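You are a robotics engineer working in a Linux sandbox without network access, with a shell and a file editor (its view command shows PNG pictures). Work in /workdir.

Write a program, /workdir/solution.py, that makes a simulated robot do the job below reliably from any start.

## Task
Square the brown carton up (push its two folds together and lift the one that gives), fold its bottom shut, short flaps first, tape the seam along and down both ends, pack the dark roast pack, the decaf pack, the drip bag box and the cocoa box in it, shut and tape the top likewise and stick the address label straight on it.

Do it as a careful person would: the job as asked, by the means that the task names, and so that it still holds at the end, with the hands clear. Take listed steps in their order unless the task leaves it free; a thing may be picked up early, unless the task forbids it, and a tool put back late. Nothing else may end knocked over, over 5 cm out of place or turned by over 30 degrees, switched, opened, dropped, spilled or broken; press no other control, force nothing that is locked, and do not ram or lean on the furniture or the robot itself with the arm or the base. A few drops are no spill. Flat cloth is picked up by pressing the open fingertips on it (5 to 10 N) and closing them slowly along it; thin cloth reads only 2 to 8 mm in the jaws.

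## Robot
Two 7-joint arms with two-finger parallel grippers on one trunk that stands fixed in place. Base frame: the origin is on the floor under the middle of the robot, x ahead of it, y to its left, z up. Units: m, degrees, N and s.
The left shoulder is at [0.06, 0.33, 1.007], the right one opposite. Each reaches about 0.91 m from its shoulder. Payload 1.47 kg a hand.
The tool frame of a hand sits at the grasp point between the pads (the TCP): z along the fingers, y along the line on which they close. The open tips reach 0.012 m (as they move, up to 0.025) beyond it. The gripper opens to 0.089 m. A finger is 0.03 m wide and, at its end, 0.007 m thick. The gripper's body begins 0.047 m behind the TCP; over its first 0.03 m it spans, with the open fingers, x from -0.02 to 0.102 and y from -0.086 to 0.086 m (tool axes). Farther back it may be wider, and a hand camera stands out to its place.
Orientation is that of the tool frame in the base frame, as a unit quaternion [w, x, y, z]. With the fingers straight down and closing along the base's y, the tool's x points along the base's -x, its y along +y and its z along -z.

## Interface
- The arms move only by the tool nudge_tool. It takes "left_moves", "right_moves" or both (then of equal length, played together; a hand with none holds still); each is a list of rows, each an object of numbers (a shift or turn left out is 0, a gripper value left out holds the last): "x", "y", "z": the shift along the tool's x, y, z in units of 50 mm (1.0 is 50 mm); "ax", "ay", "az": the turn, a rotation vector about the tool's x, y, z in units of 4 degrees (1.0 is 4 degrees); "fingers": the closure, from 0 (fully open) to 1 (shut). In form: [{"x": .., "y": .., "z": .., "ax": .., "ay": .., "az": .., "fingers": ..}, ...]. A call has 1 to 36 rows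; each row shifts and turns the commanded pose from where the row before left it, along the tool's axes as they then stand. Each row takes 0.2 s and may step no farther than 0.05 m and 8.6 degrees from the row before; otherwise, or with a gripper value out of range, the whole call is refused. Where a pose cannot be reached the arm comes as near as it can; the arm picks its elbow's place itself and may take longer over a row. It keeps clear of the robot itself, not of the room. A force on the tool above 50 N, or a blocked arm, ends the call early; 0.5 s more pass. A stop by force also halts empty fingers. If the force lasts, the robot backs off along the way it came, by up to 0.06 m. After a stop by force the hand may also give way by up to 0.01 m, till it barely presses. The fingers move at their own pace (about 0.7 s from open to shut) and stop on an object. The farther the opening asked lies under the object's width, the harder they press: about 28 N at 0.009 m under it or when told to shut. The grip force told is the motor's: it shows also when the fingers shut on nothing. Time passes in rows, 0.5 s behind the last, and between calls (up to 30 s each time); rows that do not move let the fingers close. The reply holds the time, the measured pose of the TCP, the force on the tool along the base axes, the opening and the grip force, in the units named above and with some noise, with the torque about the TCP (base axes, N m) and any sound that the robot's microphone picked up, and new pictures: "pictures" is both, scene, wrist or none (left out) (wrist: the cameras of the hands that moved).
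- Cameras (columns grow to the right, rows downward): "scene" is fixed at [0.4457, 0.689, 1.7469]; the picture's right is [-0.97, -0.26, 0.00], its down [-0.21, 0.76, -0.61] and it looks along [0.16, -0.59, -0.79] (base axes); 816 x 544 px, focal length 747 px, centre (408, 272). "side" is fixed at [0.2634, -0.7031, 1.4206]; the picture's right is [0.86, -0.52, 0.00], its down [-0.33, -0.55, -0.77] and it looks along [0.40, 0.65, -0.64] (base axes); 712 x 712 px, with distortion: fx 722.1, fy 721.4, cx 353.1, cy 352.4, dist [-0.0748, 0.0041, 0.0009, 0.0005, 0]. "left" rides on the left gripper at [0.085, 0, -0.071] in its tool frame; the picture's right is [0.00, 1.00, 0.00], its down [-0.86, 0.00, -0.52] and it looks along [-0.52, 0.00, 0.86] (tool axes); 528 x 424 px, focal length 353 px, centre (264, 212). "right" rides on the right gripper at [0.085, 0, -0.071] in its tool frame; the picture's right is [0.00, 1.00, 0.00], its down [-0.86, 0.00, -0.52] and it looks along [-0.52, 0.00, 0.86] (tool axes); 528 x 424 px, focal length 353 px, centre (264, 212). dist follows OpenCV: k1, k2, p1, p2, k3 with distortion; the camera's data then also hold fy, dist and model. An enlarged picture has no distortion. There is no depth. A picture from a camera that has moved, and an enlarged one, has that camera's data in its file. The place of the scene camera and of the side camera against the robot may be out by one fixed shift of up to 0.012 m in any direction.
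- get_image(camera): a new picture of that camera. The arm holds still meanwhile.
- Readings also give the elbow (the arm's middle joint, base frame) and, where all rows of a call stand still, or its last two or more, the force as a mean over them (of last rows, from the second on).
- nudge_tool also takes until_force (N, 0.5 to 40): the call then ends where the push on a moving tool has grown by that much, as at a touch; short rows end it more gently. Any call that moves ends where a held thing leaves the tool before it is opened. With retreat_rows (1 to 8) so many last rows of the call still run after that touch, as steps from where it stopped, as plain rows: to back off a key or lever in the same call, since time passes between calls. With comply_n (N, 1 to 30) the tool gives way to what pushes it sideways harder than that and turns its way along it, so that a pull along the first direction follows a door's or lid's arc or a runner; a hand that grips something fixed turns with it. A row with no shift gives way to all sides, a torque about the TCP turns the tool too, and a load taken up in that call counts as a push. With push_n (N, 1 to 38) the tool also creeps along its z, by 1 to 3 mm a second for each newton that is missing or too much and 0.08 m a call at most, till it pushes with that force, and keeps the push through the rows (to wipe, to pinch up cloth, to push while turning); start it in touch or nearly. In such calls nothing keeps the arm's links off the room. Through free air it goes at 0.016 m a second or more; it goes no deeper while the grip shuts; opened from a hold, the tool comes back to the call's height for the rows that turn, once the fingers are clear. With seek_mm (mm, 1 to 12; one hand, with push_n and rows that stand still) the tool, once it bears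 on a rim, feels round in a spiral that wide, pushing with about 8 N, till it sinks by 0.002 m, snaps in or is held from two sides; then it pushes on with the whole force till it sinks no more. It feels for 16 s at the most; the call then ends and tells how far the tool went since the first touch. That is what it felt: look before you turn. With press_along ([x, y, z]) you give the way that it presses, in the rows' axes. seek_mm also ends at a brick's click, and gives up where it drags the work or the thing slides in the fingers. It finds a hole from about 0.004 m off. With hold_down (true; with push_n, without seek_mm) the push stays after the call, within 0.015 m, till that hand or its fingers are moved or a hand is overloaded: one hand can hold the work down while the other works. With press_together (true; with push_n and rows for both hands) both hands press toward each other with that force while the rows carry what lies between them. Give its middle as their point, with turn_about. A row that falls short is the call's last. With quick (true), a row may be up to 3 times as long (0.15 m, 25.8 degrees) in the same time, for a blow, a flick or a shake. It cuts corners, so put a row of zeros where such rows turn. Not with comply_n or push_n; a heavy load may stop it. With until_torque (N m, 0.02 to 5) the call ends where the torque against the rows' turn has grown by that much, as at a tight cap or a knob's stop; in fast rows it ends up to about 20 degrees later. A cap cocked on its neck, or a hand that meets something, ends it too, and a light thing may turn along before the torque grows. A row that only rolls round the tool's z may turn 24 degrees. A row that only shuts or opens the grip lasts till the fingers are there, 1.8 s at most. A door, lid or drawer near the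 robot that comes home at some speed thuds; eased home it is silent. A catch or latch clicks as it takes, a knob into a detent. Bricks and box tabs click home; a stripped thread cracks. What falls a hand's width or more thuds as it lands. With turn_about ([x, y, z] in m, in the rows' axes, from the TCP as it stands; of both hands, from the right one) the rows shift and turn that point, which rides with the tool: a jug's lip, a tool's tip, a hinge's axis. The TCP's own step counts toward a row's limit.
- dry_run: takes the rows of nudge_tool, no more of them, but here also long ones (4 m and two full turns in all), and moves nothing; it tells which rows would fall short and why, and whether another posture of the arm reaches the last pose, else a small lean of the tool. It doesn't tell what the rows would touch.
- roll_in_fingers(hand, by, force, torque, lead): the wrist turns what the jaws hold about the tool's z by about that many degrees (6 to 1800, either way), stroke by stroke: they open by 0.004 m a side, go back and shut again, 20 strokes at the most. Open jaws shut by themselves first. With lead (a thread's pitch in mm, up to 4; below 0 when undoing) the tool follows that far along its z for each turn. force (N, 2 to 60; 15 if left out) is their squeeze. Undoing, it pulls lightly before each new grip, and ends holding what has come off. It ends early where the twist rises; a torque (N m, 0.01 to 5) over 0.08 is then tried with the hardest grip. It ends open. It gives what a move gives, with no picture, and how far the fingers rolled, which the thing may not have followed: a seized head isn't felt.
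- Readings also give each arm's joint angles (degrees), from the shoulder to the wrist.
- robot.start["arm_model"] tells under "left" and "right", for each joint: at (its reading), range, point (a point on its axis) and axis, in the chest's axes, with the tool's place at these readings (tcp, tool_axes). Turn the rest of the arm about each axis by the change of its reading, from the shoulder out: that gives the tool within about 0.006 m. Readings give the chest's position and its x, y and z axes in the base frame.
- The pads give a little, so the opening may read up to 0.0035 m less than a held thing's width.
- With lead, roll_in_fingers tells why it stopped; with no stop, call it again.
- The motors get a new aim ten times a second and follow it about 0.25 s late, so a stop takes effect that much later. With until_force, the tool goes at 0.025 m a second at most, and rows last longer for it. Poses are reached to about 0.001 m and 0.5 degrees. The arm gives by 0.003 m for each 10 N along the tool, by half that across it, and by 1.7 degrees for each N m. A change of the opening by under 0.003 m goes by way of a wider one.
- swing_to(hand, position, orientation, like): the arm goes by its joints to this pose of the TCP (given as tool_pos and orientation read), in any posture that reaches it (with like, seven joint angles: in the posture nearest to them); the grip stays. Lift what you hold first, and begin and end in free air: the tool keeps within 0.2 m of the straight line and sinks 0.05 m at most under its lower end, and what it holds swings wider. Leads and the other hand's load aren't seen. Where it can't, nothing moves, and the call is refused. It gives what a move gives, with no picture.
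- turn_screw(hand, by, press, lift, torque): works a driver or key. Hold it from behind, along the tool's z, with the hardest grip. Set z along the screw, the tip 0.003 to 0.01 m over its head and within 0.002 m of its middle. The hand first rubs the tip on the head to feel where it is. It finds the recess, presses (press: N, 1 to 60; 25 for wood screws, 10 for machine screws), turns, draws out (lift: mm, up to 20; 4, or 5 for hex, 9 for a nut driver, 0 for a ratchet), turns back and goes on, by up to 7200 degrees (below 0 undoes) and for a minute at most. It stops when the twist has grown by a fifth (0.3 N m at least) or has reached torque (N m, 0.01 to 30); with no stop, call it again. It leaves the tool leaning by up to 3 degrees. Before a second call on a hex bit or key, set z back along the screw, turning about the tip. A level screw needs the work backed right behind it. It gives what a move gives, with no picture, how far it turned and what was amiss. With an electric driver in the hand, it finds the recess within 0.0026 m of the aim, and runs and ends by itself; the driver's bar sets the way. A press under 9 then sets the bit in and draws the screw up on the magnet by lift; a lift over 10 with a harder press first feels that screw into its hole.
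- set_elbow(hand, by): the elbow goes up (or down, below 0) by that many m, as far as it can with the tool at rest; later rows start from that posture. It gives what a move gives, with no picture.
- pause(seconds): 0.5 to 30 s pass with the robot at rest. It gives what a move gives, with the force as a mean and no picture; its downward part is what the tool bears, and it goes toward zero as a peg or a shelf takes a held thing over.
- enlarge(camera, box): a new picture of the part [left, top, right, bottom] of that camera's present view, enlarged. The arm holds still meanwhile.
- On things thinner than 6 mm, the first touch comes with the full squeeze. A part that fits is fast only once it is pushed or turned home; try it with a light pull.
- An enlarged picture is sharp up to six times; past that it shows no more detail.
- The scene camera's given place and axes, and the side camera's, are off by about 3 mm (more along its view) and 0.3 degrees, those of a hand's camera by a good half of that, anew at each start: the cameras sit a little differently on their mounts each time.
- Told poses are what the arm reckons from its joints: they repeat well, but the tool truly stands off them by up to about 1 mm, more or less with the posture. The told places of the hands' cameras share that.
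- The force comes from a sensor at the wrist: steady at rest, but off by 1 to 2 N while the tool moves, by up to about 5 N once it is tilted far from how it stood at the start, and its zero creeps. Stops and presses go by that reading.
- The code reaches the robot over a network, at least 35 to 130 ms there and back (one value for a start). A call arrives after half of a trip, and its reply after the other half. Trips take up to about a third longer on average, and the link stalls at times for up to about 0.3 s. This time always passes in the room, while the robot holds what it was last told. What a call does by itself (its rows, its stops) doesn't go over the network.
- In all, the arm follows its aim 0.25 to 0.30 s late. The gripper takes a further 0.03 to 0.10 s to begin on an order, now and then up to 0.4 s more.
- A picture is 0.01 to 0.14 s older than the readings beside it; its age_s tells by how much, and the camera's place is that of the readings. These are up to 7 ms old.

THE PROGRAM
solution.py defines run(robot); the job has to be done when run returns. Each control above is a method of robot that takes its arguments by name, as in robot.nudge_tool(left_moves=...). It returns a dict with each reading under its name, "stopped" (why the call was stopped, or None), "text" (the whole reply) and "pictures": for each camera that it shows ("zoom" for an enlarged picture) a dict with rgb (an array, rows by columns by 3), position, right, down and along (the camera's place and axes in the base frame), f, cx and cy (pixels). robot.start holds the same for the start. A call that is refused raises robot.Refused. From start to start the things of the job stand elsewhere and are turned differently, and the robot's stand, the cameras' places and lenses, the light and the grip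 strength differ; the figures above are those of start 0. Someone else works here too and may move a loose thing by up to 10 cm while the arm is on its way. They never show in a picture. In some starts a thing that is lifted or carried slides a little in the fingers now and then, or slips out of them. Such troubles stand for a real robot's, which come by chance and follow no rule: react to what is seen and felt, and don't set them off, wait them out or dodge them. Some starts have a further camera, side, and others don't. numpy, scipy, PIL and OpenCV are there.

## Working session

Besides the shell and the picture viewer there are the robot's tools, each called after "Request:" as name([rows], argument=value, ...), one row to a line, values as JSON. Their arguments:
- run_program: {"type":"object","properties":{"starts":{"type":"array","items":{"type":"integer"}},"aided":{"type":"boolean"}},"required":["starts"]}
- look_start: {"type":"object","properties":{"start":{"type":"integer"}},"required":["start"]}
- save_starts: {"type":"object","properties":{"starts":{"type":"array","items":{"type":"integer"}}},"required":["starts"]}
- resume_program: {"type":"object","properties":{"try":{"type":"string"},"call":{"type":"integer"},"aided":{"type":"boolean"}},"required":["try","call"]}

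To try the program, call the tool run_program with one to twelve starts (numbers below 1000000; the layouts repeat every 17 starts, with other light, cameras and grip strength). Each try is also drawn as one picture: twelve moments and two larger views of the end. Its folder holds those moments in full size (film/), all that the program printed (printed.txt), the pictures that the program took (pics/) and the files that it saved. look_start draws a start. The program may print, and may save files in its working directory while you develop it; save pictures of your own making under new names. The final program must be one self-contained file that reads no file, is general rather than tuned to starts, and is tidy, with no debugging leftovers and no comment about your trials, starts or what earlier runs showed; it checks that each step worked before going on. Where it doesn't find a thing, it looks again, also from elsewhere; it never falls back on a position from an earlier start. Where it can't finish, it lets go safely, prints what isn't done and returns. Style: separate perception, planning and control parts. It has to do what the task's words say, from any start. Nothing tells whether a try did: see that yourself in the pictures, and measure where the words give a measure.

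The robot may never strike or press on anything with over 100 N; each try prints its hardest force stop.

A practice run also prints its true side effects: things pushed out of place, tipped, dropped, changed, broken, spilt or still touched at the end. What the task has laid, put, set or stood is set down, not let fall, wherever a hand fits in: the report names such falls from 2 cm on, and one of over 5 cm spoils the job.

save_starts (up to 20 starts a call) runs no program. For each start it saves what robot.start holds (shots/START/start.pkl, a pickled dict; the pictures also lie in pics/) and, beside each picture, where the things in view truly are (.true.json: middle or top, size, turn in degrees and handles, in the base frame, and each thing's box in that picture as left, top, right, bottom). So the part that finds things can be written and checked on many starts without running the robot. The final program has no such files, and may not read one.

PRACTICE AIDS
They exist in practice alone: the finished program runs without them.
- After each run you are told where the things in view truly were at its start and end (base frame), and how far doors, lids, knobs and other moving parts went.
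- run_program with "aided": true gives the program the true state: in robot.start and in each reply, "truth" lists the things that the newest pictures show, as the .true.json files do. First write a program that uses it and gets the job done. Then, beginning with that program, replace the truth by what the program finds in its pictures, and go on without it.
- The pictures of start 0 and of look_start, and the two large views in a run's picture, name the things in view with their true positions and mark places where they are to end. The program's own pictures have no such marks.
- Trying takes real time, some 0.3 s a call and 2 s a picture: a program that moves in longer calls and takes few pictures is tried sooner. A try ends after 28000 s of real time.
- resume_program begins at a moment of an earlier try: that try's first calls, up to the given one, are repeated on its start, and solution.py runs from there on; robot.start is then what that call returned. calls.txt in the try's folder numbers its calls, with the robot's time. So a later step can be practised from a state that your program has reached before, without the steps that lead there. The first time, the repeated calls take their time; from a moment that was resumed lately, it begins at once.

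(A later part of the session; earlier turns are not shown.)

Request:
run_program(starts=[149,150,151,152,153,154,155,156,157,158,159,160])

```text
start 149: the program ran to its end; ended at 853 s after 447 calls; force stops 0; side effects: none; picture: runs/077_start149/film.png
truly, at the start (base frame, m): brown carton middle [0.68, 0.035, 0.742], turned -90.0 degrees; dark roast pack middle [0.539, 0.235, 0.762], turned 117.0 degrees; brown carton inside top [0.63, 0.035, 0.838], turned -90.0 degrees; decaf pack middle [0.585, -0.332, 0.762], turned -2.0 degrees; drip bag box middle [0.591, 0.359, 0.76], turned -90.0 degrees; cocoa box middle [0.71, -0.332, 0.761], turned 2.0 degrees; address label middle [0.678, 0.335, 0.815], turned -90.0 degrees; brown carton back bottom flap middle [0.576, -0.155, 0.752], turned to 0.0 degrees (shut 90.0, open 0.0); brown carton right bottom flap middle [0.58, -0.17, 0.745], turned to -0.0 degrees (shut 90.0, open 0.0); brown carton left bottom flap middle [0.58, 0.05, 0.749], turned to 0.0 degrees (shut 90.0, open 0.0); brown carton back wall middle [0.68, -0.155, 0.752], turned to 178.0 degrees (shut 90.0, open 0.0); brown carton right wall middle [0.68, -0.17, 0.745], turned to 2.0 degrees (shut 90.0, open 0.0); brown carton front bottom flap middle [0.576, 0.035, 0.742], turned to 0.0 degrees (shut 90.0, open 0.0); label feeder middle [0.706, 0.335, 0.777], turned -90.0 degrees
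truly, at the end (base frame, m): brown carton middle [0.673, 0.037, 0.797], turned -41.0 degrees; dark roast pack middle [0.569, 0.0, 0.769], turned 139.0 degrees; brown carton inside top [0.61, -0.036, 0.748], turned -41.0 degrees; decaf pack middle [0.656, -0.076, 0.769], turned 139.0 degrees; drip bag box middle [0.577, -0.005, 0.811], turned 139.0 degrees; cocoa box middle [0.645, -0.067, 0.812], turned 138.0 degrees; address label middle [0.641, -0.001, 0.855], turned -130.0 degrees; brown carton back top flap middle [0.581, -0.076, 0.853], turned to 89.9 degrees (shut 90.0, open 0.0); brown carton back wall middle [0.549, -0.112, 0.797], turned to 91.4 degrees (shut 90.0, open 0.0); brown carton right top flap middle [0.658, -0.08, 0.849], turned to 89.8 degrees (shut 90.0, open 0.0); brown carton left top flap middle [0.564, 0.005, 0.849], turned to 89.8 degrees (shut 90.0, open 0.0); brown carton left wall middle [0.527, 0.036, 0.797], turned to 88.6 degrees (shut 90.0, open 0.0); label feeder middle [0.706, 0.335, 0.777], turned -90.0 degrees; brown carton right wall middle [0.695, -0.111, 0.797], turned to 88.6 degrees (shut 90.0, open 0.0); brown carton front top flap middle [0.642, 0.001, 0.853], turned to 90.1 degrees (shut 90.0, open 0.0); brown carton back bottom flap middle [0.581, -0.076, 0.742], turned to 90.0 degrees (shut 90.0, open 0.0)
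truly, parts that move: brown carton back bottom flap turns from 90 (shut) to 0 (open) degrees: 0 at the start, -0.6 to 90.3 on the way, 90 at the end; brown carton right bottom flap turns from 90 (shut) to 0 (open) degrees: -0 at the start, -0 to 97.3 on the way, 89.8 at the end; brown carton left bottom flap turns from 90 (shut) to 0 (open) degrees: 0 at the start, 0 to 95.7 on the way, 89.8 at the end; brown carton back wall turns from 90 (shut) to 0 (open) degrees: 178 at the start, 45 to 178 on the way, 91.4 at the end; brown carton right wall turns from 90 (shut) to 0 (open) degrees: 2 at the start, 2 to 135 on the way, 88.6 at the end; brown carton front bottom flap turns from 90 (shut) to 0 (open) degrees: 0 at the start, 0 to 90.2 on the way, 90 at the end; brown carton right top flap turns from 90 (shut) to 0 (open) degrees: -0 at the start, -0.5 to 96.3 on the way, 89.8 at the end; brown carton back top flap turns from 90 (shut) to 0 (open) degrees: 0 at the start, -1 to 90.3 on the way, 89.9 at the end
The carton is packed, taped and labelled.

start 150: the program ran to its end; ended at 1176 s after 607 calls; force stops 0; side effects: none; picture: runs/077_start150/film.png
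truly, at the start (base frame, m): brown carton middle [0.683, -0.067, 0.742], turned -99.0 degrees; dark roast pack middle [0.584, 0.134, 0.762], turned -53.0 degrees; brown carton inside top [0.634, -0.06, 0.838], turned -99.0 degrees; decaf pack middle [0.597, -0.432, 0.762], turned 10.0 degrees; drip bag box middle [0.727, 0.116, 0.76], turned 1.0 degrees; cocoa box middle [0.752, -0.43, 0.761], turned 143.0 degrees; address label middle [0.736, 0.27, 0.815], turned -118.0 degrees; brown carton back bottom flap middle [0.55, -0.239, 0.752], turned to 0.0 degrees (shut 90.0, open 0.0); brown carton front bottom flap middle [0.58, -0.051, 0.742], turned to 0.0 degrees (shut 90.0, open 0.0); brown carton left bottom flap middle [0.586, -0.037, 0.749], turned to 0.0 degrees (shut 90.0, open 0.0); brown carton back wall middle [0.653, -0.255, 0.752], turned to 178.0 degrees (shut 90.0, open 0.0); brown carton left wall middle [0.685, -0.052, 0.749], turned to 2.0 degrees (shut 90.0, open 0.0)
truly, at the end (base frame, m): brown carton middle [0.672, 0.037, 0.797], turned -42.0 degrees; dark roast pack middle [0.564, 0.002, 0.769], turned -42.0 degrees; brown carton inside top [0.608, -0.035, 0.748], turned -42.0 degrees; decaf pack middle [0.649, -0.074, 0.769], turned 138.0 degrees; drip bag box middle [0.573, -0.003, 0.811], turned -42.0 degrees; cocoa box middle [0.641, -0.064, 0.812], turned -42.0 degrees; address label middle [0.64, -0.004, 0.855], turned -132.0 degrees; brown carton back top flap middle [0.577, -0.073, 0.853], turned to 90.0 degrees (shut 90.0, open 0.0); brown carton back wall middle [0.545, -0.109, 0.797], turned to 91.1 degrees (shut 90.0, open 0.0); brown carton right top flap middle [0.655, -0.079, 0.849], turned to 89.8 degrees (shut 90.0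, open 0.0); brown carton left top flap middle [0.562, 0.007, 0.849], turned to 89.8 degrees (shut 90.0, open 0.0); brown carton left wall middle [0.526, 0.039, 0.797], turned to 88.9 degrees (shut 90.0, open 0.0); brown carton right wall middle [0.692, -0.111, 0.797], turned to 88.9 degrees (shut 90.0, open 0.0); brown carton front top flap middle [0.64, 0.001, 0.853], turned to 90.1 degrees (shut 90.0, open 0.0); brown carton back bottom flap middle [0.577, -0.073, 0.742], turned to 90.0 degrees (shut 90.0, open 0.0); label feeder middle [0.761, 0.256, 0.777], turned -118.0 degrees
truly, parts that move: brown carton back bottom flap turns from 90 (shut) to 0 (open) degrees: 0 at the start, 0 to 90.3 on the way, 90 at the end; brown carton front bottom flap turns from 90 (shut) to 0 (open) degrees: 0 at the start, -0.2 to 90.3 on the way, 90 at the end; brown carton left bottom flap turns from 90 (shut) to 0 (open) degrees: 0 at the start, -0.1 to 96.8 on the way, 89.8 at the end; brown carton back wall turns from 90 (shut) to 0 (open) degrees: 178 at the start, 45.5 to 178 on the way, 91.1 at the end; brown carton left wall turns from 90 (shut) to 0 (open) degrees: 2 at the start, 2 to 134.5 on the way, 88.9 at the end; brown carton left top flap turns from 90 (shut) to 0 (open) degrees: 0 at the start, 0 to 96.2 on the way, 89.8 at the end; brown carton front top flap turns from 90 (shut) to 0 (open) degrees: 0 at the start, -1 to 90.3 on the way, 90.1 at the end; brown carton back top flap turns from 90 (shut) to 0 (open) degrees: 0 at the start, -0.8 to 90.3 on the way, 90 at the end
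While taping its top: it has slipped out of the fingers.
While fetching the tape gun: it has slipped out of the fingers.
While taping its top: it has slipped out of the fingers.
While fetching the tape gun: it has slipped out of the fingers.
The carton is packed, taped and labelled.

start 151: the program ran to its end; ended at 845 s after 451 calls; force stops 0; side effects: none; picture: runs/077_start151/film.png
truly, at the start (base frame, m): brown carton middle [0.647, 0.043, 0.742], turned -91.0 degrees; dark roast pack middle [0.567, 0.209, 0.762], turned -4.0 degrees; brown carton inside top [0.597, 0.043, 0.838], turned -91.0 degrees; decaf pack middle [0.584, -0.319, 0.762], turned 175.0 degrees; drip bag box middle [0.604, 0.36, 0.76], turned 147.0 degrees; cocoa box middle [0.762, -0.336, 0.761], turned -10.0 degrees; address label middle [0.786, 0.304, 0.815], turned -75.0 degrees; brown carton left bottom flap middle [0.547, 0.059, 0.749], turned to 0.0 degrees (shut 90.0, open 0.0); brown carton front bottom flap middle [0.543, 0.044, 0.742], turned to 0.0 degrees (shut 90.0, open 0.0); brown carton left wall middle [0.647, 0.058, 0.749], turned to 2.0 degrees (shut 90.0, open 0.0); label feeder middle [0.813, 0.311, 0.777], turned -75.0 degrees; brown carton left top flap middle [0.747, 0.057, 0.749], turned to 0.0 degrees (shut 90.0, open 0.0)
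truly, at the end (base frame, m): brown carton middle [0.677, 0.037, 0.797], turned -41.0 degrees; dark roast pack middle [0.573, 0.0, 0.769], turned -41.0 degrees; brown carton inside top [0.613, -0.036, 0.748], turned -41.0 degrees; drip bag box middle [0.578, -0.005, 0.811], turned 139.0 degrees; cocoa box middle [0.65, -0.066, 0.812], turned 140.0 degrees; address label middle [0.645, -0.005, 0.855], turned -131.0 degrees; brown carton back top flap middle [0.583, -0.075, 0.853], turned to 90.0 degrees (shut 90.0, open 0.0); brown carton back wall middle [0.551, -0.111, 0.797], turned to 90.8 degrees (shut 90.0, open 0.0); brown carton right top flap middle [0.661, -0.08, 0.849], turned to 89.8 degrees (shut 90.0, open 0.0); brown carton left top flap middle [0.566, 0.005, 0.849], turned to 89.8 degrees (shut 90.0, open 0.0); brown carton left wall middle [0.53, 0.037, 0.797], turned to 89.2 degrees (shut 90.0, open 0.0); brown carton right wall middle [0.698, -0.111, 0.797], turned to 89.2 degrees (shut 90.0, open 0.0); brown carton front top flap middle [0.645, 0.0, 0.853], turned to 90.1 degrees (shut 90.0, open 0.0); brown carton back bottom flap middle [0.583, -0.075, 0.742], turned to 90.0 degrees (shut 90.0, open 0.0)
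truly, parts that move: brown carton left bottom flap turns from 90 (shut) to 0 (open) degrees: 0 at the start, -0.1 to 96.7 on the way, 89.8 at the end; brown carton front bottom flap turns from 90 (shut) to 0 (open) degrees: 0 at the start, 0 to 90.3 on the way, 90 at the end; brown carton left wall turns from 90 (shut) to 0 (open) degrees: 2 at the start, 2 to 134.7 on the way, 89.2 at the end; brown carton left top flap turns from 90 (shut) to 0 (open) degrees: 0 at the start, 0 to 96 on the way, 89.8 at the end; brown carton back bottom flap turns from 90 (shut) to 0 (open) degrees: 0 at the start, 0 to 90.3 on the way, 90 at the end; brown carton back wall turns from 90 (shut) to 0 (open) degrees: 178 at the start, 45.3 to 178 on the way, 90.8 at the end; brown carton back top flap turns from 90 (shut) to 0 (open) degrees: 0 at the start, -0.8 to 90.3 on the way, 90 at the end; brown carton right bottom flap turns from 90 (shut) to 0 (open) degrees: -0 at the start, -0 to 96.4 on the way, 89.8 at the end
While squaring the carton up: the right hand has met nothing.
The carton is packed, taped and labelled.

start 152: the program ran to its end; ended at 942 s after 471 calls; force stops 0; side effects: none; picture: runs/077_start152/film.png
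truly, at the start (base frame, m): brown carton middle [0.678, -0.035, 0.742], turned -94.0 degrees; dark roast pack middle [0.615, 0.31, 0.762], turned -143.0 degrees; brown carton inside top [0.629, -0.032, 0.838], turned -94.0 degrees; decaf pack middle [0.641, -0.402, 0.762], turned -14.0 degrees; drip bag box middle [0.726, 0.149, 0.76], turned 110.0 degrees; cocoa box middle [0.858, -0.316, 0.761], turned -26.0 degrees; address label middle [0.729, 0.314, 0.815], turned -97.0 degrees; brown carton back bottom flap middle [0.562, -0.217, 0.752], turned to 0.0 degrees (shut 90.0, open 0.0); brown carton right bottom flap middle [0.564, -0.233, 0.745], turned to -0.0 degrees (shut 90.0, open 0.0); brown carton back wall middle [0.665, -0.225, 0.752], turned to 178.0 degrees (shut 90.0, open 0.0); brown carton right wall middle [0.664, -0.24, 0.745], turned to 2.0 degrees (shut 90.0, open 0.0); brown carton front bottom flap middle [0.575, -0.028, 0.742], turned to 0.0 degrees (shut 90.0, open 0.0); brown carton left bottom flap middle [0.58, -0.013, 0.749], turned to 0.0 degrees (shut 90.0, open 0.0); brown carton left wall middle [0.679, -0.02, 0.749], turned to 2.0 degrees (shut 90.0, open 0.0); brown carton back top flap middle [0.769, -0.232, 0.752], turned to 0.0 degrees (shut 90.0, open 0.0); brown carton right top flap middle [0.764, -0.247, 0.745], turned to -0.0 degrees (shut 90.0, open 0.0)
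truly, at the end (base frame, m): brown carton middle [0.674, 0.039, 0.797], turned -42.0 degrees; dark roast pack middle [0.569, 0.002, 0.769], turned 138.0 degrees; brown carton inside top [0.609, -0.033, 0.748], turned -42.0 degrees; decaf pack middle [0.656, -0.073, 0.769], turned 139.0 degrees; drip bag box middle [0.574, -0.003, 0.811], turned -41.0 degrees; cocoa box middle [0.645, -0.064, 0.812], turned 139.0 degrees; address label middle [0.638, 0.002, 0.855], turned -132.0 degrees; brown carton back top flap middle [0.58, -0.073, 0.853], turned to 89.9 degrees (shut 90.0, open 0.0); brown carton back wall middle [0.548, -0.109, 0.797], turned to 91.5 degrees (shut 90.0, open 0.0); brown carton right top flap middle [0.658, -0.078, 0.849], turned to 89.9 degrees (shut 90.0, open 0.0); brown carton left top flap middle [0.564, 0.008, 0.849], turned to 89.8 degrees (shut 90.0, open 0.0); brown carton left wall middle [0.527, 0.039, 0.797], turned to 88.5 degrees (shut 90.0, open 0.0); brown carton front top flap middle [0.641, 0.003, 0.853], turned to 90.1 degrees (shut 90.0, open 0.0); brown carton right wall middle [0.694, -0.109, 0.797], turned to 88.5 degrees (shut 90.0, open 0.0); brown carton back bottom flap middle [0.58, -0.073, 0.742], turned to 90.0 degrees (shut 90.0, open 0.0); label feeder middle [0.757, 0.311, 0.777], turned -97.0 degrees
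truly, parts that move: brown carton back bottom flap turns from 90 (shut) to 0 (open) degrees: 0 at the start, 0 to 90.3 on the way, 90 at the end; brown carton right bottom flap turns from 90 (shut) to 0 (open) degrees: -0 at the start, -0 to 96.7 on the way, 89.8 at the end; brown carton back wall turns from 90 (shut) to 0 (open) degrees: 178 at the start, 46.9 to 178 on the way, 91.5 at the end; brown carton right wall turns from 90 (shut) to 0 (open) degrees: 2 at the start, 2 to 133.1 on the way, 88.5 at the end; brown carton front bottom flap turns from 90 (shut) to 0 (open) degrees: 0 at the start, -0.1 to 90.2 on the way, 90 at the end; brown carton left bottom flap turns from 90 (shut) to 0 (open) degrees: 0 at the start, -0.2 to 96.9 on the way, 89.8 at the end; brown carton left wall turns from 90 (shut) to 0 (open) degrees: 2 at the start, 2 to 133.1 on the way, 88.5 at the end; brown carton back top flap turns from 90 (shut) to 0 (open) degrees: 0 at the start, -1.5 to 90.3 on the way, 89.9 at the end
The carton is packed, taped and labelled.

start 153: the program ran to its end; ended at 1016 s after 505 calls; force stops 0; side effects: none; picture: runs/077_start153/film.png
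truly, at the start (base frame, m): brown carton middle [0.651, -0.057, 0.742], turned -100.0 degrees; dark roast pack middle [0.549, 0.25, 0.762], turned -173.0 degrees; brown carton inside top [0.602, -0.049, 0.838], turned -100.0 degrees; decaf pack middle [0.603, -0.402, 0.762], turned -12.0 degrees; drip bag box middle [0.665, 0.134, 0.76], turned -173.0 degrees; cocoa box middle [0.793, -0.38, 0.761], turned -6.0 degrees; address label middle [0.654, 0.247, 0.815], turned -86.0 degrees; brown carton back bottom flap middle [0.517, -0.227, 0.752], turned to 0.0 degrees (shut 90.0, open 0.0); brown carton right bottom flap middle [0.519, -0.243, 0.745], turned to -0.0 degrees (shut 90.0, open 0.0); brown carton left bottom flap middle [0.555, -0.026, 0.749], turned to 0.0 degrees (shut 90.0, open 0.0); brown carton back wall middle [0.62, -0.245, 0.752], turned to 178.0 degrees (shut 90.0, open 0.0); brown carton front bottom flap middle [0.549, -0.04, 0.742], turned to 0.0 degrees (shut 90.0, open 0.0); brown carton right wall middle [0.617, -0.26, 0.745], turned to 2.0 degrees (shut 90.0, open 0.0); label feeder middle [0.682, 0.249, 0.777], turned -86.0 degrees; brown carton left wall middle [0.653, -0.042, 0.749], turned to 2.0 degrees (shut 90.0, open 0.0); brown carton back top flap middle [0.722, -0.262, 0.752], turned to 0.0 degrees (shut 90.0, open 0.0)
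truly, at the end (base frame, m): brown carton middle [0.677, 0.009, 0.797], turned -41.0 degrees; dark roast pack middle [0.57, -0.026, 0.769], turned 139.0 degrees; brown carton inside top [0.613, -0.063, 0.748], turned -41.0 degrees; decaf pack middle [0.658, -0.103, 0.769], turned 139.0 degrees; drip bag box middle [0.577, -0.031, 0.811], turned 139.0 degrees; cocoa box middle [0.65, -0.094, 0.812], turned 139.0 degrees; address label middle [0.645, -0.028, 0.855], turned -131.0 degrees; brown carton back top flap middle [0.583, -0.102, 0.853], turned to 89.9 degrees (shut 90.0, open 0.0); brown carton back wall middle [0.551, -0.138, 0.797], turned to 90.9 degrees (shut 90.0, open 0.0); brown carton right top flap middle [0.661, -0.107, 0.849], turned to 89.8 degrees (shut 90.0, open 0.0); brown carton left top flap middle [0.567, -0.022, 0.849], turned to 89.8 degrees (shut 90.0, open 0.0); label feeder middle [0.682, 0.249, 0.777], turned -86.0 degrees; brown carton front top flap middle [0.645, -0.027, 0.853], turned to 90.1 degrees (shut 90.0, open 0.0); brown carton right wall middle [0.698, -0.138, 0.797], turned to 89.1 degrees (shut 90.0, open 0.0); brown carton left wall middle [0.53, 0.01, 0.797], turned to 89.1 degrees (shut 90.0, open 0.0); brown carton back bottom flap middle [0.583, -0.102, 0.742], turned to 90.0 degrees (shut 90.0, open 0.0)
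truly, parts that move: brown carton back bottom flap turns from 90 (shut) to 0 (open) degrees: 0 at the start, 0 to 90.3 on the way, 90 at the end; brown carton right bottom flap turns from 90 (shut) to 0 (open) degrees: -0 at the start, -0 to 97.3 on the way, 89.8 at the end; brown carton left bottom flap turns from 90 (shut) to 0 (open) degrees: 0 at the start, -0.4 to 97.6 on the way, 89.8 at the end; brown carton back wall turns from 90 (shut) to 0 (open) degrees: 178 at the start, 46.1 to 178 on the way, 90.9 at the end; brown carton front bottom flap turns from 90 (shut) to 0 (open) degrees: 0 at the start, 0 to 90.3 on the way, 90 at the end; brown carton right wall turns from 90 (shut) to 0 (open) degrees: 2 at the start, 2 to 133.9 on the way, 89.1 at the end; brown carton left wall turns from 90 (shut) to 0 (open) degrees: 2 at the start, 2 to 133.9 on the way, 89.1 at the end; brown carton back top flap turns from 90 (shut) to 0 (open) degrees: 0 at the start, -0.5 to 90.3 on the way, 89.9 at the end
The carton is packed, taped and labelled.

start 154: the program ran to its end; ended at 1104 s after 610 calls; force stops 0; side effects: none; picture: runs/077_start154/film.png
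truly, at the start (base frame, m): brown carton middle [0.68, 0.035, 0.742], turned -90.0 degrees; dark roast pack middle [0.588, 0.385, 0.762], turned -69.0 degrees; brown carton inside top [0.63, 0.035, 0.838], turned -90.0 degrees; decaf pack middle [0.585, -0.332, 0.762], turned -2.0 degrees; drip bag box middle [0.543, 0.261, 0.76], turned -33.0 degrees; cocoa box middle [0.693, -0.322, 0.761], turned -1.0 degrees; address label middle [0.678, 0.335, 0.815], turned -90.0 degrees; brown carton back bottom flap middle [0.576, -0.155, 0.752], turned to 0.0 degrees (shut 90.0, open 0.0); brown carton right bottom flap middle [0.58, -0.17, 0.745], turned to -0.0 degrees (shut 90.0, open 0.0); brown carton left bottom flap middle [0.58, 0.05, 0.749], turned to 0.0 degrees (shut 90.0, open 0.0); brown carton front bottom flap middle [0.576, 0.035, 0.742], turned to 0.0 degrees (shut 90.0, open 0.0); brown carton back wall middle [0.68, -0.155, 0.752], turned to 178.0 degrees (shut 90.0, open 0.0); brown carton right wall middle [0.68, -0.17, 0.745], turned to 2.0 degrees (shut 90.0, open 0.0); brown carton left wall middle [0.68, 0.05, 0.749], turned to 2.0 degrees (shut 90.0, open 0.0); label feeder middle [0.706, 0.335, 0.777], turned -90.0 degrees; brown carton back top flap middle [0.784, -0.155, 0.752], turned to 0.0 degrees (shut 90.0, open 0.0)
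truly, at the end (base frame, m): brown carton middle [0.682, 0.034, 0.797], turned -42.0 degrees; dark roast pack middle [0.577, -0.001, 0.769], turned 138.0 degrees; brown carton inside top [0.617, -0.038, 0.748], turned -42.0 degrees; decaf pack middle [0.663, -0.078, 0.769], turned 138.0 degrees; drip bag box middle [0.584, -0.007, 0.811], turned -42.0 degrees; cocoa box middle [0.655, -0.07, 0.812], turned 138.0 degrees; address label middle [0.647, -0.004, 0.855], turned -132.0 degrees; brown carton back top flap middle [0.589, -0.078, 0.853], turned to 90.0 degrees (shut 90.0, open 0.0); brown carton back wall middle [0.557, -0.114, 0.797], turned to 91.9 degrees (shut 90.0, open 0.0); brown carton right top flap middle [0.666, -0.084, 0.849], turned to 89.8 degrees (shut 90.0, open 0.0); brown carton left top flap middle [0.573, 0.004, 0.849], turned to 89.8 degrees (shut 90.0, open 0.0); brown carton left wall middle [0.536, 0.035, 0.797], turned to 88.1 degrees (shut 90.0, open 0.0); label feeder middle [0.706, 0.335, 0.777], turned -90.0 degrees; brown carton right wall middle [0.702, -0.115, 0.797], turned to 88.1 degrees (shut 90.0, open 0.0); brown carton front top flap middle [0.65, -0.002, 0.853], turned to 90.0 degrees (shut 90.0, open 0.0); brown carton back bottom flap middle [0.589, -0.078, 0.742], turned to 90.0 degrees (shut 90.0, open 0.0)
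truly, parts that move: brown carton back bottom flap turns from 90 (shut) to 0 (open) degrees: 0 at the start, 0 to 90.3 on the way, 90 at the end; brown carton right bottom flap turns from 90 (shut) to 0 (open) degrees: -0 at the start, -0 to 96.9 on the way, 89.8 at the end; brown carton left bottom flap turns from 90 (shut) to 0 (open) degrees: 0 at the start, 0 to 98 on the way, 89.8 at the end; brown carton front bottom flap turns from 90 (shut) to 0 (open) degrees: 0 at the start, 0 to 90.2 on the way, 90 at the end; brown carton back wall turns from 90 (shut) to 0 (open) degrees: 178 at the start, 45.4 to 178 on the way, 91.9 at the end; brown carton right wall turns from 90 (shut) to 0 (open) degrees: 2 at the start, 2 to 134.6 on the way, 88.1 at the end; brown carton left wall turns from 90 (shut) to 0 (open) degrees: 2 at the start, 2 to 134.6 on the way, 88.1 at the end; brown carton back top flap turns from 90 (shut) to 0 (open) degrees: 0 at the start, -0.4 to 90.3 on the way, 90 at the end
While taping its top: it has slipped out of the fingers.
While fetching the tape gun: it cannot be reached.
While fetching the tape gun: the fingers have missed the handle.
While fetching the tape gun: it cannot be reached.
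While fetching the tape gun: the fingers have missed the handle.
While fetching the tape gun: it cannot be reached.
While fetching the tape gun: it cannot be reached.
Given up: fetching the tape gun has not worked in 6 tries.
Not done: putting the tape gun back again.

start 155: the program ran to its end; ended at 907 s after 472 calls; force stops 0; side effects: none; picture: runs/077_start155/film.png
truly, at the start (base frame, m): brown carton middle [0.68, -0.015, 0.742], turned -90.0 degrees; dark roast pack middle [0.54, 0.241, 0.762], turned -98.0 degrees; brown carton inside top [0.63, -0.015, 0.838], turned -90.0 degrees; decaf pack middle [0.585, -0.382, 0.762], turned -2.0 degrees; drip bag box middle [0.715, 0.162, 0.76], turned -3.0 degrees; cocoa box middle [0.741, -0.373, 0.761], turned -12.0 degrees; address label middle [0.678, 0.285, 0.815], turned -90.0 degrees; brown carton back bottom flap middle [0.576, -0.205, 0.752], turned to 0.0 degrees (shut 90.0, open 0.0); brown carton right bottom flap middle [0.58, -0.22, 0.745], turned to -0.0 degrees (shut 90.0, open 0.0); brown carton front bottom flap middle [0.576, -0.015, 0.742], turned to 0.0 degrees (shut 90.0, open 0.0); brown carton left bottom flap middle [0.58, 0.0, 0.749], turned to 0.0 degrees (shut 90.0, open 0.0)
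truly, at the end (base frame, m): brown carton middle [0.675, 0.036, 0.797], turned -42.0 degrees; dark roast pack middle [0.568, 0.001, 0.769], turned -41.0 degrees; brown carton inside top [0.61, -0.036, 0.748], turned -42.0 degrees; decaf pack middle [0.658, -0.075, 0.769], turned 139.0 degrees; drip bag box middle [0.576, -0.004, 0.811], turned -42.0 degrees; cocoa box middle [0.647, -0.068, 0.812], turned 138.0 degrees; address label middle [0.64, -0.003, 0.855], turned -132.0 degrees; brown carton back top flap middle [0.581, -0.075, 0.853], turned to 89.9 degrees (shut 90.0, open 0.0); brown carton back wall middle [0.549, -0.111, 0.797], turned to 91.5 degrees (shut 90.0, open 0.0); brown carton right top flap middle [0.659, -0.081, 0.849], turned to 89.8 degrees (shut 90.0, open 0.0); brown carton left top flap middle [0.565, 0.006, 0.849], turned to 89.8 degrees (shut 90.0, open 0.0); brown carton left wall middle [0.529, 0.037, 0.797], turned to 88.5 degrees (shut 90.0, open 0.0); label feeder middle [0.706, 0.285, 0.777], turned -90.0 degrees; brown carton right wall middle [0.695, -0.112, 0.797], turned to 88.5 degrees (shut 90.0, open 0.0); brown carton front top flap middle [0.643, 0.0, 0.853], turned to 90.1 degrees (shut 90.0, open 0.0); brown carton back bottom flap middle [0.581, -0.075, 0.742], turned to 90.0 degrees (shut 90.0, open 0.0)
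truly, parts that move: brown carton back bottom flap turns from 90 (shut) to 0 (open) degrees: 0 at the start, -0.9 to 90.3 on the way, 90 at the end; brown carton right bottom flap turns from 90 (shut) to 0 (open) degrees: -0 at the start, -0 to 96.1 on the way, 89.8 at the end; brown carton front bottom flap turns from 90 (shut) to 0 (open) degrees: 0 at the start, 0 to 90.3 on the way, 90 at the end; brown carton left bottom flap turns from 90 (shut) to 0 (open) degrees: 0 at the start, 0 to 96.6 on the way, 89.8 at the end; brown carton left wall turns from 90 (shut) to 0 (open) degrees: 2 at the start, 2 to 135 on the way, 88.5 at the end; brown carton left top flap turns from 90 (shut) to 0 (open) degrees: 0 at the start, 0 to 96.2 on the way, 89.8 at the end; brown carton front top flap turns from 90 (shut) to 0 (open) degrees: 0 at the start, 0 to 90.2 on the way, 90.1 at the end; brown carton back wall turns from 90 (shut) to 0 (open) degrees: 178 at the start, 45 to 178 on the way, 91.5 at the end
The carton is packed, taped and labelled.

start 156: the program ran to its end; ended at 877 s after 470 calls; force stops 0; side effects: none; picture: runs/077_start156/film.png
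truly, at the start (base frame, m): brown carton middle [0.648, 0.022, 0.742], turned -88.0 degrees; dark roast pack middle [0.567, 0.272, 0.762], turned -90.0 degrees; brown carton inside top [0.598, 0.02, 0.838], turned -88.0 degrees; decaf pack middle [0.601, -0.317, 0.762], turned -10.0 degrees; drip bag box middle [0.706, 0.206, 0.76], turned -176.0 degrees; cocoa box middle [0.77, -0.325, 0.761], turned -153.0 degrees; address label middle [0.642, 0.326, 0.815], turned -90.0 degrees; brown carton back bottom flap middle [0.551, -0.171, 0.752], turned to 0.0 degrees (shut 90.0, open 0.0); brown carton front bottom flap middle [0.544, 0.018, 0.742], turned to 0.0 degrees (shut 90.0, open 0.0); brown carton left bottom flap middle [0.547, 0.034, 0.749], turned to 0.0 degrees (shut 90.0, open 0.0); brown carton back wall middle [0.654, -0.168, 0.752], turned to 178.0 degrees (shut 90.0, open 0.0); brown carton left wall middle [0.647, 0.037, 0.749], turned to 2.0 degrees (shut 90.0, open 0.0); brown carton back top flap middle [0.758, -0.164, 0.752], turned to 0.0 degrees (shut 90.0, open 0.0); brown carton left top flap middle [0.747, 0.04, 0.749], turned to 0.0 degrees (shut 90.0, open 0.0); brown carton front top flap middle [0.752, 0.025, 0.742], turned to 0.0 degrees (shut 90.0, open 0.0)
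truly, at the end (base frame, m): brown carton middle [0.674, 0.038, 0.797], turned -42.0 degrees; dark roast pack middle [0.567, 0.001, 0.769], turned -42.0 degrees; brown carton inside top [0.61, -0.034, 0.748], turned -42.0 degrees; decaf pack middle [0.652, -0.073, 0.769], turned 139.0 degrees; drip bag box middle [0.573, -0.004, 0.811], turned 138.0 degrees; cocoa box middle [0.642, -0.065, 0.812], turned -41.0 degrees; address label middle [0.639, -0.002, 0.855], turned -132.0 degrees; brown carton back top flap middle [0.58, -0.073, 0.853], turned to 90.0 degrees (shut 90.0, open 0.0); brown carton back wall middle [0.548, -0.109, 0.797], turned to 91.0 degrees (shut 90.0, open 0.0); label feeder middle [0.67, 0.326, 0.777], turned -90.0 degrees; brown carton left top flap middle [0.564, 0.007, 0.849], turned to 89.8 degrees (shut 90.0, open 0.0); brown carton left wall middle [0.527, 0.039, 0.797], turned to 89.0 degrees (shut 90.0, open 0.0); brown carton right wall middle [0.694, -0.11, 0.797], turned to 89.0 degrees (shut 90.0, open 0.0); brown carton front top flap middle [0.642, 0.002, 0.853], turned to 90.1 degrees (shut 90.0, open 0.0); brown carton back bottom flap middle [0.58, -0.073, 0.742], turned to 90.0 degrees (shut 90.0, open 0.0)
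truly, parts that move: brown carton back bottom flap turns from 90 (shut) to 0 (open) degrees: 0 at the start, -1.5 to 90.3 on the way, 90 at the end; brown carton front bottom flap turns from 90 (shut) to 0 (open) degrees: 0 at the start, -1 to 90.2 on the way, 90 at the end; brown carton left bottom flap turns from 90 (shut) to 0 (open) degrees: 0 at the start, -0.3 to 96.5 on the way, 89.8 at the end; brown carton back wall turns from 90 (shut) to 0 (open) degrees: 178 at the start, 45.9 to 178 on the way, 91 at the end; brown carton left wall turns from 90 (shut) to 0 (open) degrees: 2 at the start, 2 to 134.1 on the way, 89 at the end; brown carton back top flap turns from 90 (shut) to 0 (open) degrees: 0 at the start, -0.6 to 90.2 on the way, 90 at the end; brown carton left top flap turns from 90 (shut) to 0 (open) degrees: 0 at the start, 0 to 96.5 on the way, 89.8 at the end; brown carton front top flap turns from 90 (shut) to 0 (open) degrees: 0 at the start, -0.3 to 90.2 on the way, 90.1 at the end
While squaring the carton up: the right hand has met nothing.
The carton is packed, taped and labelled.

start 157: the program ran to its end; ended at 876 s after 457 calls; force stops 0; side effects: none; picture: runs/077_start157/film.png
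truly, at the start (base frame, m): brown carton middle [0.694, 0.093, 0.742], turned -105.0 degrees; dark roast pack middle [0.621, 0.399, 0.762], turned -149.0 degrees; brown carton inside top [0.646, 0.106, 0.838], turned -105.0 degrees; decaf pack middle [0.562, -0.261, 0.762], turned 10.0 degrees; drip bag box middle [0.694, 0.271, 0.76], turned -3.0 degrees; cocoa box middle [0.763, -0.271, 0.761], turned -11.0 degrees; address label middle [0.758, 0.414, 0.815], turned -120.0 degrees; brown carton back bottom flap middle [0.546, -0.064, 0.752], turned to 0.0 degrees (shut 90.0, open 0.0); brown carton right bottom flap middle [0.545, -0.08, 0.745], turned to -0.0 degrees (shut 90.0, open 0.0); brown carton back wall middle [0.646, -0.091, 0.752], turned to 178.0 degrees (shut 90.0, open 0.0); brown carton right wall middle [0.642, -0.106, 0.745], turned to 2.0 degrees (shut 90.0, open 0.0)
truly, at the end (base frame, m): brown carton middle [0.674, 0.038, 0.797], turned -42.0 degrees; dark roast pack middle [0.566, 0.001, 0.769], turned 138.0 degrees; brown carton inside top [0.61, -0.034, 0.748], turned -42.0 degrees; decaf pack middle [0.652, -0.075, 0.769], turned 138.0 degrees; drip bag box middle [0.57, -0.002, 0.811], turned -41.0 degrees; cocoa box middle [0.644, -0.066, 0.812], turned 138.0 degrees; address label middle [0.638, -0.002, 0.855], turned -132.0 degrees; brown carton back top flap middle [0.58, -0.073, 0.853], turned to 90.0 degrees (shut 90.0, open 0.0); brown carton back wall middle [0.548, -0.109, 0.797], turned to 91.2 degrees (shut 90.0, open 0.0); brown carton right top flap middle [0.658, -0.078, 0.849], turned to 89.8 degrees (shut 90.0, open 0.0); brown carton left top flap middle [0.564, 0.008, 0.849], turned to 89.8 degrees (shut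 90.0, open 0.0); brown carton left wall middle [0.527, 0.039, 0.797], turned to 88.8 degrees (shut 90.0, open 0.0); brown carton right wall middle [0.695, -0.11, 0.797], turned to 88.8 degrees (shut 90.0, open 0.0); brown carton front top flap middle [0.642, 0.002, 0.853], turned to 90.1 degrees (shut 90.0, open 0.0); brown carton back bottom flap middle [0.58, -0.073, 0.742], turned to 90.0 degrees (shut 90.0, open 0.0)
truly, parts that move: brown carton back bottom flap turns from 90 (shut) to 0 (open) degrees: 0 at the start, 0 to 90.3 on the way, 90 at the end; brown carton right bottom flap turns from 90 (shut) to 0 (open) degrees: -0 at the start, -0 to 96.3 on the way, 89.8 at the end; brown carton back wall turns from 90 (shut) to 0 (open) degrees: 178 at the start, 45.4 to 178 on the way, 91.2 at the end; brown carton right wall turns from 90 (shut) to 0 (open) degrees: 2 at the start, 2 to 134.6 on the way, 88.8 at the end; brown carton right top flap turns from 90 (shut) to 0 (open) degrees: -0 at the start, -0.3 to 96.1 on the way, 89.8 at the end; brown carton back top flap turns from 90 (shut) to 0 (open) degrees: 0 at the start, -0.8 to 90.3 on the way, 90 at the end; brown carton front bottom flap turns from 90 (shut) to 0 (open) degrees: 0 at the start, -0.3 to 90.3 on the way, 90 at the end; brown carton left wall turns from 90 (shut) to 0 (open) degrees: 2 at the start, 2 to 134.6 on the way, 88.8 at the end
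The carton is packed, taped and labelled.

start 158: the program ran to its end; ended at 897 s after 447 calls; force stops 0; side effects: none; picture: runs/077_start158/film.png
truly, at the start (base frame, m): brown carton middle [0.641, -0.076, 0.742], turned -97.0 degrees; dark roast pack middle [0.542, 0.22, 0.762], turned -98.0 degrees; brown carton inside top [0.592, -0.071, 0.838], turned -97.0 degrees; decaf pack middle [0.588, -0.423, 0.762], turned -7.0 degrees; drip bag box middle [0.798, 0.073, 0.76], turned 0.0 degrees; cocoa box middle [0.696, -0.443, 0.761], turned -1.0 degrees; address label middle [0.68, 0.266, 0.815], turned -86.0 degrees; brown carton back bottom flap middle [0.516, -0.253, 0.752], turned to 0.0 degrees (shut 90.0, open 0.0); brown carton right bottom flap middle [0.518, -0.269, 0.745], turned to -0.0 degrees (shut 90.0, open 0.0); brown carton left bottom flap middle [0.543, -0.05, 0.749], turned to 0.0 degrees (shut 90.0, open 0.0); brown carton front bottom flap middle [0.538, -0.065, 0.742], turned to 0.0 degrees (shut 90.0, open 0.0); brown carton back wall middle [0.619, -0.265, 0.752], turned to 178.0 degrees (shut 90.0, open 0.0); brown carton right wall middle [0.617, -0.28, 0.745], turned to 2.0 degrees (shut 90.0, open 0.0); brown carton left wall middle [0.643, -0.061, 0.749], turned to 2.0 degrees (shut 90.0, open 0.0); label feeder middle [0.708, 0.267, 0.777], turned -86.0 degrees; brown carton back top flap middle [0.722, -0.277, 0.752], turned to 0.0 degrees (shut 90.0, open 0.0)
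truly, at the end (base frame, m): brown carton middle [0.673, 0.03, 0.797], turned -41.0 degrees; dark roast pack middle [0.568, -0.005, 0.769], turned -41.0 degrees; brown carton inside top [0.609, -0.042, 0.748], turned -41.0 degrees; decaf pack middle [0.655, -0.081, 0.769], turned 139.0 degrees; drip bag box middle [0.573, -0.011, 0.811], turned -42.0 degrees; cocoa box middle [0.644, -0.073, 0.812], turned 139.0 degrees; address label middle [0.638, -0.011, 0.855], turned -131.0 degrees; brown carton back top flap middle [0.579, -0.08, 0.853], turned to 90.0 degrees (shut 90.0, open 0.0); brown carton back wall middle [0.547, -0.117, 0.797], turned to 90.8 degrees (shut 90.0, open 0.0); brown carton right top flap middle [0.658, -0.086, 0.849], turned to 89.8 degrees (shut 90.0, open 0.0); brown carton left top flap middle [0.563, -0.001, 0.849], turned to 89.8 degrees (shut 90.0, open 0.0); brown carton left wall middle [0.526, 0.031, 0.797], turned to 89.2 degrees (shut 90.0, open 0.0); label feeder middle [0.708, 0.267, 0.777], turned -86.0 degrees; brown carton right wall middle [0.694, -0.117, 0.797], turned to 89.2 degrees (shut 90.0, open 0.0); brown carton front top flap middle [0.642, -0.006, 0.853], turned to 90.1 degrees (shut 90.0, open 0.0); brown carton back bottom flap middle [0.579, -0.08, 0.742], turned to 90.0 degrees (shut 90.0, open 0.0)
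truly, parts that move: brown carton back bottom flap turns from 90 (shut) to 0 (open) degrees: 0 at the start, 0 to 90.3 on the way, 90 at the end; brown carton right bottom flap turns from 90 (shut) to 0 (open) degrees: -0 at the start, -0 to 96.6 on the way, 89.8 at the end; brown carton left bottom flap turns from 90 (shut) to 0 (open) degrees: 0 at the start, -0.5 to 97.1 on the way, 89.8 at the end; brown carton front bottom flap turns from 90 (shut) to 0 (open) degrees: 0 at the start, 0 to 90.2 on the way, 90 at the end; brown carton back wall turns from 90 (shut) to 0 (open) degrees: 178 at the start, 45.8 to 178 on the way, 90.8 at the end; brown carton right wall turns from 90 (shut) to 0 (open) degrees: 2 at the start, 2 to 134.2 on the way, 89.2 at the end; brown carton left wall turns from 90 (shut) to 0 (open) degrees: 2 at the start, 2 to 134.2 on the way, 89.2 at the end; brown carton back top flap turns from 90 (shut) to 0 (open) degrees: 0 at the start, -0.9 to 90.2 on the way, 90 at the end
The carton is packed, taped and labelled.

start 159: the program ran to its end; ended at 895 s after 471 calls; force stops 0; side effects: none; picture: runs/077_start159/film.png
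truly, at the start (base frame, m): brown carton middle [0.68, -0.065, 0.742], turned -90.0 degrees; dark roast pack middle [0.547, 0.092, 0.762], turned 17.0 degrees; brown carton inside top [0.63, -0.065, 0.838], turned -90.0 degrees; decaf pack middle [0.585, -0.432, 0.762], turned -2.0 degrees; drip bag box middle [0.715, 0.112, 0.76], turned -3.0 degrees; cocoa box middle [0.71, -0.432, 0.761], turned 2.0 degrees; address label middle [0.678, 0.235, 0.815], turned -90.0 degrees; brown carton back bottom flap middle [0.576, -0.255, 0.752], turned to 0.0 degrees (shut 90.0, open 0.0); brown carton right bottom flap middle [0.58, -0.27, 0.745], turned to -0.0 degrees (shut 90.0, open 0.0); brown carton front bottom flap middle [0.576, -0.065, 0.742], turned to 0.0 degrees (shut 90.0, open 0.0); brown carton left bottom flap middle [0.58, -0.05, 0.749], turned to 0.0 degrees (shut 90.0, open 0.0); brown carton back wall middle [0.68, -0.255, 0.752], turned to 178.0 degrees (shut 90.0, open 0.0); brown carton right wall middle [0.68, -0.27, 0.745], turned to 2.0 degrees (shut 90.0, open 0.0); brown carton left wall middle [0.68, -0.05, 0.749], turned to 2.0 degrees (shut 90.0, open 0.0)
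truly, at the end (base frame, m): brown carton middle [0.675, 0.003, 0.797], turned -41.0 degrees; dark roast pack middle [0.568, -0.037, 0.769], turned -41.0 degrees; brown carton inside top [0.611, -0.07, 0.748], turned -41.0 degrees; decaf pack middle [0.657, -0.111, 0.769], turned 139.0 degrees; drip bag box middle [0.577, -0.041, 0.811], turned -41.0 degrees; cocoa box middle [0.647, -0.103, 0.812], turned 139.0 degrees; address label middle [0.64, -0.038, 0.855], turned -131.0 degrees; brown carton back top flap middle [0.583, -0.11, 0.853], turned to 90.0 degrees (shut 90.0, open 0.0); brown carton back wall middle [0.551, -0.146, 0.797], turned to 91.5 degrees (shut 90.0, open 0.0); brown carton right top flap middle [0.66, -0.115, 0.849], turned to 89.8 degrees (shut 90.0, open 0.0); brown carton left top flap middle [0.566, -0.029, 0.849], turned to 89.8 degrees (shut 90.0, open 0.0); brown carton front top flap middle [0.643, -0.034, 0.853], turned to 90.1 degrees (shut 90.0, open 0.0); label feeder middle [0.706, 0.235, 0.777], turned -90.0 degrees; brown carton right wall middle [0.697, -0.146, 0.797], turned to 88.5 degrees (shut 90.0, open 0.0); brown carton back bottom flap middle [0.583, -0.11, 0.742], turned to 90.0 degrees (shut 90.0, open 0.0); brown carton left wall middle [0.529, 0.002, 0.797], turned to 88.5 degrees (shut 90.0, open 0.0)
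truly, parts that move: brown carton back bottom flap turns from 90 (shut) to 0 (open) degrees: 0 at the start, -0.2 to 90.3 on the way, 90 at the end; brown carton right bottom flap turns from 90 (shut) to 0 (open) degrees: -0 at the start, -0 to 97.2 on the way, 89.8 at the end; brown carton front bottom flap turns from 90 (shut) to 0 (open) degrees: 0 at the start, -0.6 to 90.3 on the way, 90 at the end; brown carton left bottom flap turns from 90 (shut) to 0 (open) degrees: 0 at the start, -0.2 to 96.6 on the way, 89.8 at the end; brown carton back wall turns from 90 (shut) to 0 (open) degrees: 178 at the start, 47.6 to 178 on the way, 91.5 at the end; brown carton right wall turns from 90 (shut) to 0 (open) degrees: 2 at the start, 2 to 132.4 on the way, 88.5 at the end; brown carton left wall turns from 90 (shut) to 0 (open) degrees: 2 at the start, 2 to 132.4 on the way, 88.5 at the end; brown carton left top flap turns from 90 (shut) to 0 (open) degrees: 0 at the start, 0 to 95.8 on the way, 89.8 at the end
The carton is packed, taped and labelled.

start 160: the program ran to its end; ended at 118 s after 73 calls; force stops 0; side effects: none; picture: runs/077_start160/film.png
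truly, at the start (base frame, m): brown carton middle [0.655, 0.1, 0.742], turned -90.0 degrees; dark roast pack middle [0.588, 0.28, 0.762], turned -95.0 degrees; brown carton inside top [0.605, 0.099, 0.838], turned -90.0 degrees; decaf pack middle [0.587, -0.27, 0.762], turned -26.0 degrees; drip bag box middle [0.876, 0.254, 0.76], turned -134.0 degrees; cocoa box middle [0.754, -0.317, 0.761], turned -1.0 degrees; address label middle [0.636, 0.43, 0.815], turned -94.0 degrees; brown carton back bottom flap middle [0.551, -0.091, 0.752], turned to 0.0 degrees (shut 90.0, open 0.0); brown carton right bottom flap middle [0.555, -0.106, 0.745], turned to -0.0 degrees (shut 90.0, open 0.0); brown carton front bottom flap middle [0.551, 0.099, 0.742], turned to 0.0 degrees (shut 90.0, open 0.0); brown carton left bottom flap middle [0.555, 0.114, 0.749], turned to 0.0 degrees (shut 90.0, open 0.0); brown carton back wall middle [0.655, -0.09, 0.752], turned to 178.0 degrees (shut 90.0, open 0.0); brown carton right wall middle [0.655, -0.106, 0.745], turned to 2.0 degrees (shut 90.0, open 0.0)
truly, at the end (base frame, m): brown carton middle [0.649, 0.283, 0.852], turned 91.0 degrees; dark roast pack middle [0.578, 0.353, 0.762], turned -87.0 degrees; brown carton inside top [0.601, 0.187, 0.835], turned 91.0 degrees; decaf pack middle [0.588, -0.307, 0.762], turned -27.0 degrees; drip bag box middle [0.876, 0.254, 0.76], turned -134.0 degrees; cocoa box middle [0.754, -0.317, 0.761], turned -1.0 degrees; address label middle [0.636, 0.43, 0.815], turned -94.0 degrees; brown carton left bottom flap middle [0.551, 0.165, 0.962], turned to 0.0 degrees (shut 90.0, open 0.0); brown carton front bottom flap middle [0.545, 0.281, 0.852], turned to 0.0 degrees (shut 90.0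, open 0.0); brown carton left wall middle [0.651, 0.167, 0.962], turned to 100.2 degrees (shut 90.0, open 0.0); brown carton back bottom flap middle [0.549, 0.087, 0.852], turned to -0.0 degrees (shut 90.0, open 0.0); brown carton left top flap middle [0.751, 0.169, 0.962], turned to 0.0 degrees (shut 90.0, open 0.0); brown carton right bottom flap middle [0.55, 0.204, 0.742], turned to 0.1 degrees (shut 90.0, open 0.0); brown carton back wall middle [0.653, 0.089, 0.852], turned to 79.8 degrees (shut 90.0, open 0.0); brown carton front top flap middle [0.753, 0.285, 0.852], turned to 0.0 degrees (shut 90.0, open 0.0); label feeder middle [0.664, 0.429, 0.777], turned -94.0 degrees
truly, parts that move: brown carton back bottom flap turns from 90 (shut) to 0 (open) degrees: 0 at the start, 0 to 0 on the way, -0 at the end; brown carton right bottom flap turns from 90 (shut) to 0 (open) degrees: -0 at the start, -0 to 0.1 on the way, 0.1 at the end; brown carton front bottom flap turns from 90 (shut) to 0 (open) degrees: 0 at the start, 0 to 0 on the way, 0 at the end; brown carton left bottom flap turns from 90 (shut) to 0 (open) degrees: 0 at the start, 0 to 0 on the way, 0 at the end; brown carton back wall turns from 90 (shut) to 0 (open) degrees: 178 at the start, 45 to 178 on the way, 79.8 at the end; brown carton right wall turns from 90 (shut) to 0 (open) degrees: 2 at the start, 2 to 135 on the way, 135 at the end; brown carton right top flap turns from 90 (shut) to 0 (open) degrees: -0 at the start, -0 to 0.1 on the way, 0.1 at the end; brown carton back top flap turns from 90 (shut) to 0 (open) degrees: 0 at the start, 0 to 0 on the way, -0 at the end
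While squaring the carton up: the carton cannot be found.
While squaring the carton up: the carton cannot be found.
Given up: the check on squaring the carton up cannot be made.
Not done: squaring the carton up; standing it bottom-up; folding its bottom shut; taping its bottom; putting the tape gun back; turning it over; packing the dark roast pack; packing the decaf pack; packing the drip bag box; packing the cocoa box; folding its top shut; taping its top; putting the tape gun back again; sticking the label on.
```

```bash
cd /workdir
cat > dev/mont.py <<'E'
import glob, sys, cv2, numpy as np
d,a,b=sys.argv[1],int(sys.argv[2]),int(sys.argv[3]); cols=int(sys.argv[4]) if len(sys.argv)>4 else 4
ps=[p for p in sorted(glob.glob('/workdir/runs/%s/pics/*.png'%d)) if a<=int(p.split('/')[-1].split('_')[0])<=b]
w=1400//cols; ims=[]
for p in ps:
    im=cv2.resize(cv2.imread(p),(w,w*424//528),interpolation=cv2.INTER_AREA); cv2.putText(im,p.split('/')[-1][:-4],(5,18),0,0.55,(0,255,255),1); ims.append(im)
while len(ims)%cols: ims.append(ims[0]*0)
cv2.imwrite('/workdir/v/m.png',np.vstack([np.hstack(ims[i:i+cols]) for i in range(0,len(ims),cols)]))
E
ls runs/077_start160/pics | grep png | tr '\n' ' '; python3 dev/mont.py 077_start160 36 80
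```

```text
000_left.png 000_right.png 000_scene.png 000_side.png 005_left.png 006_right.png 008_right.png 020_right.png 023_left.png 024_right.png 045_left.png 046_right.png 049_left.png 050_right.png 052_left.png 053_right.png 056_left.png 057_right.png 059_left.png 060_right.png 068_left.png 069_right.png 071_left.png 072_right.png 074_left.png 075_right.png 078_left.png 079_right.png 081_left.png 082_right.png 
```

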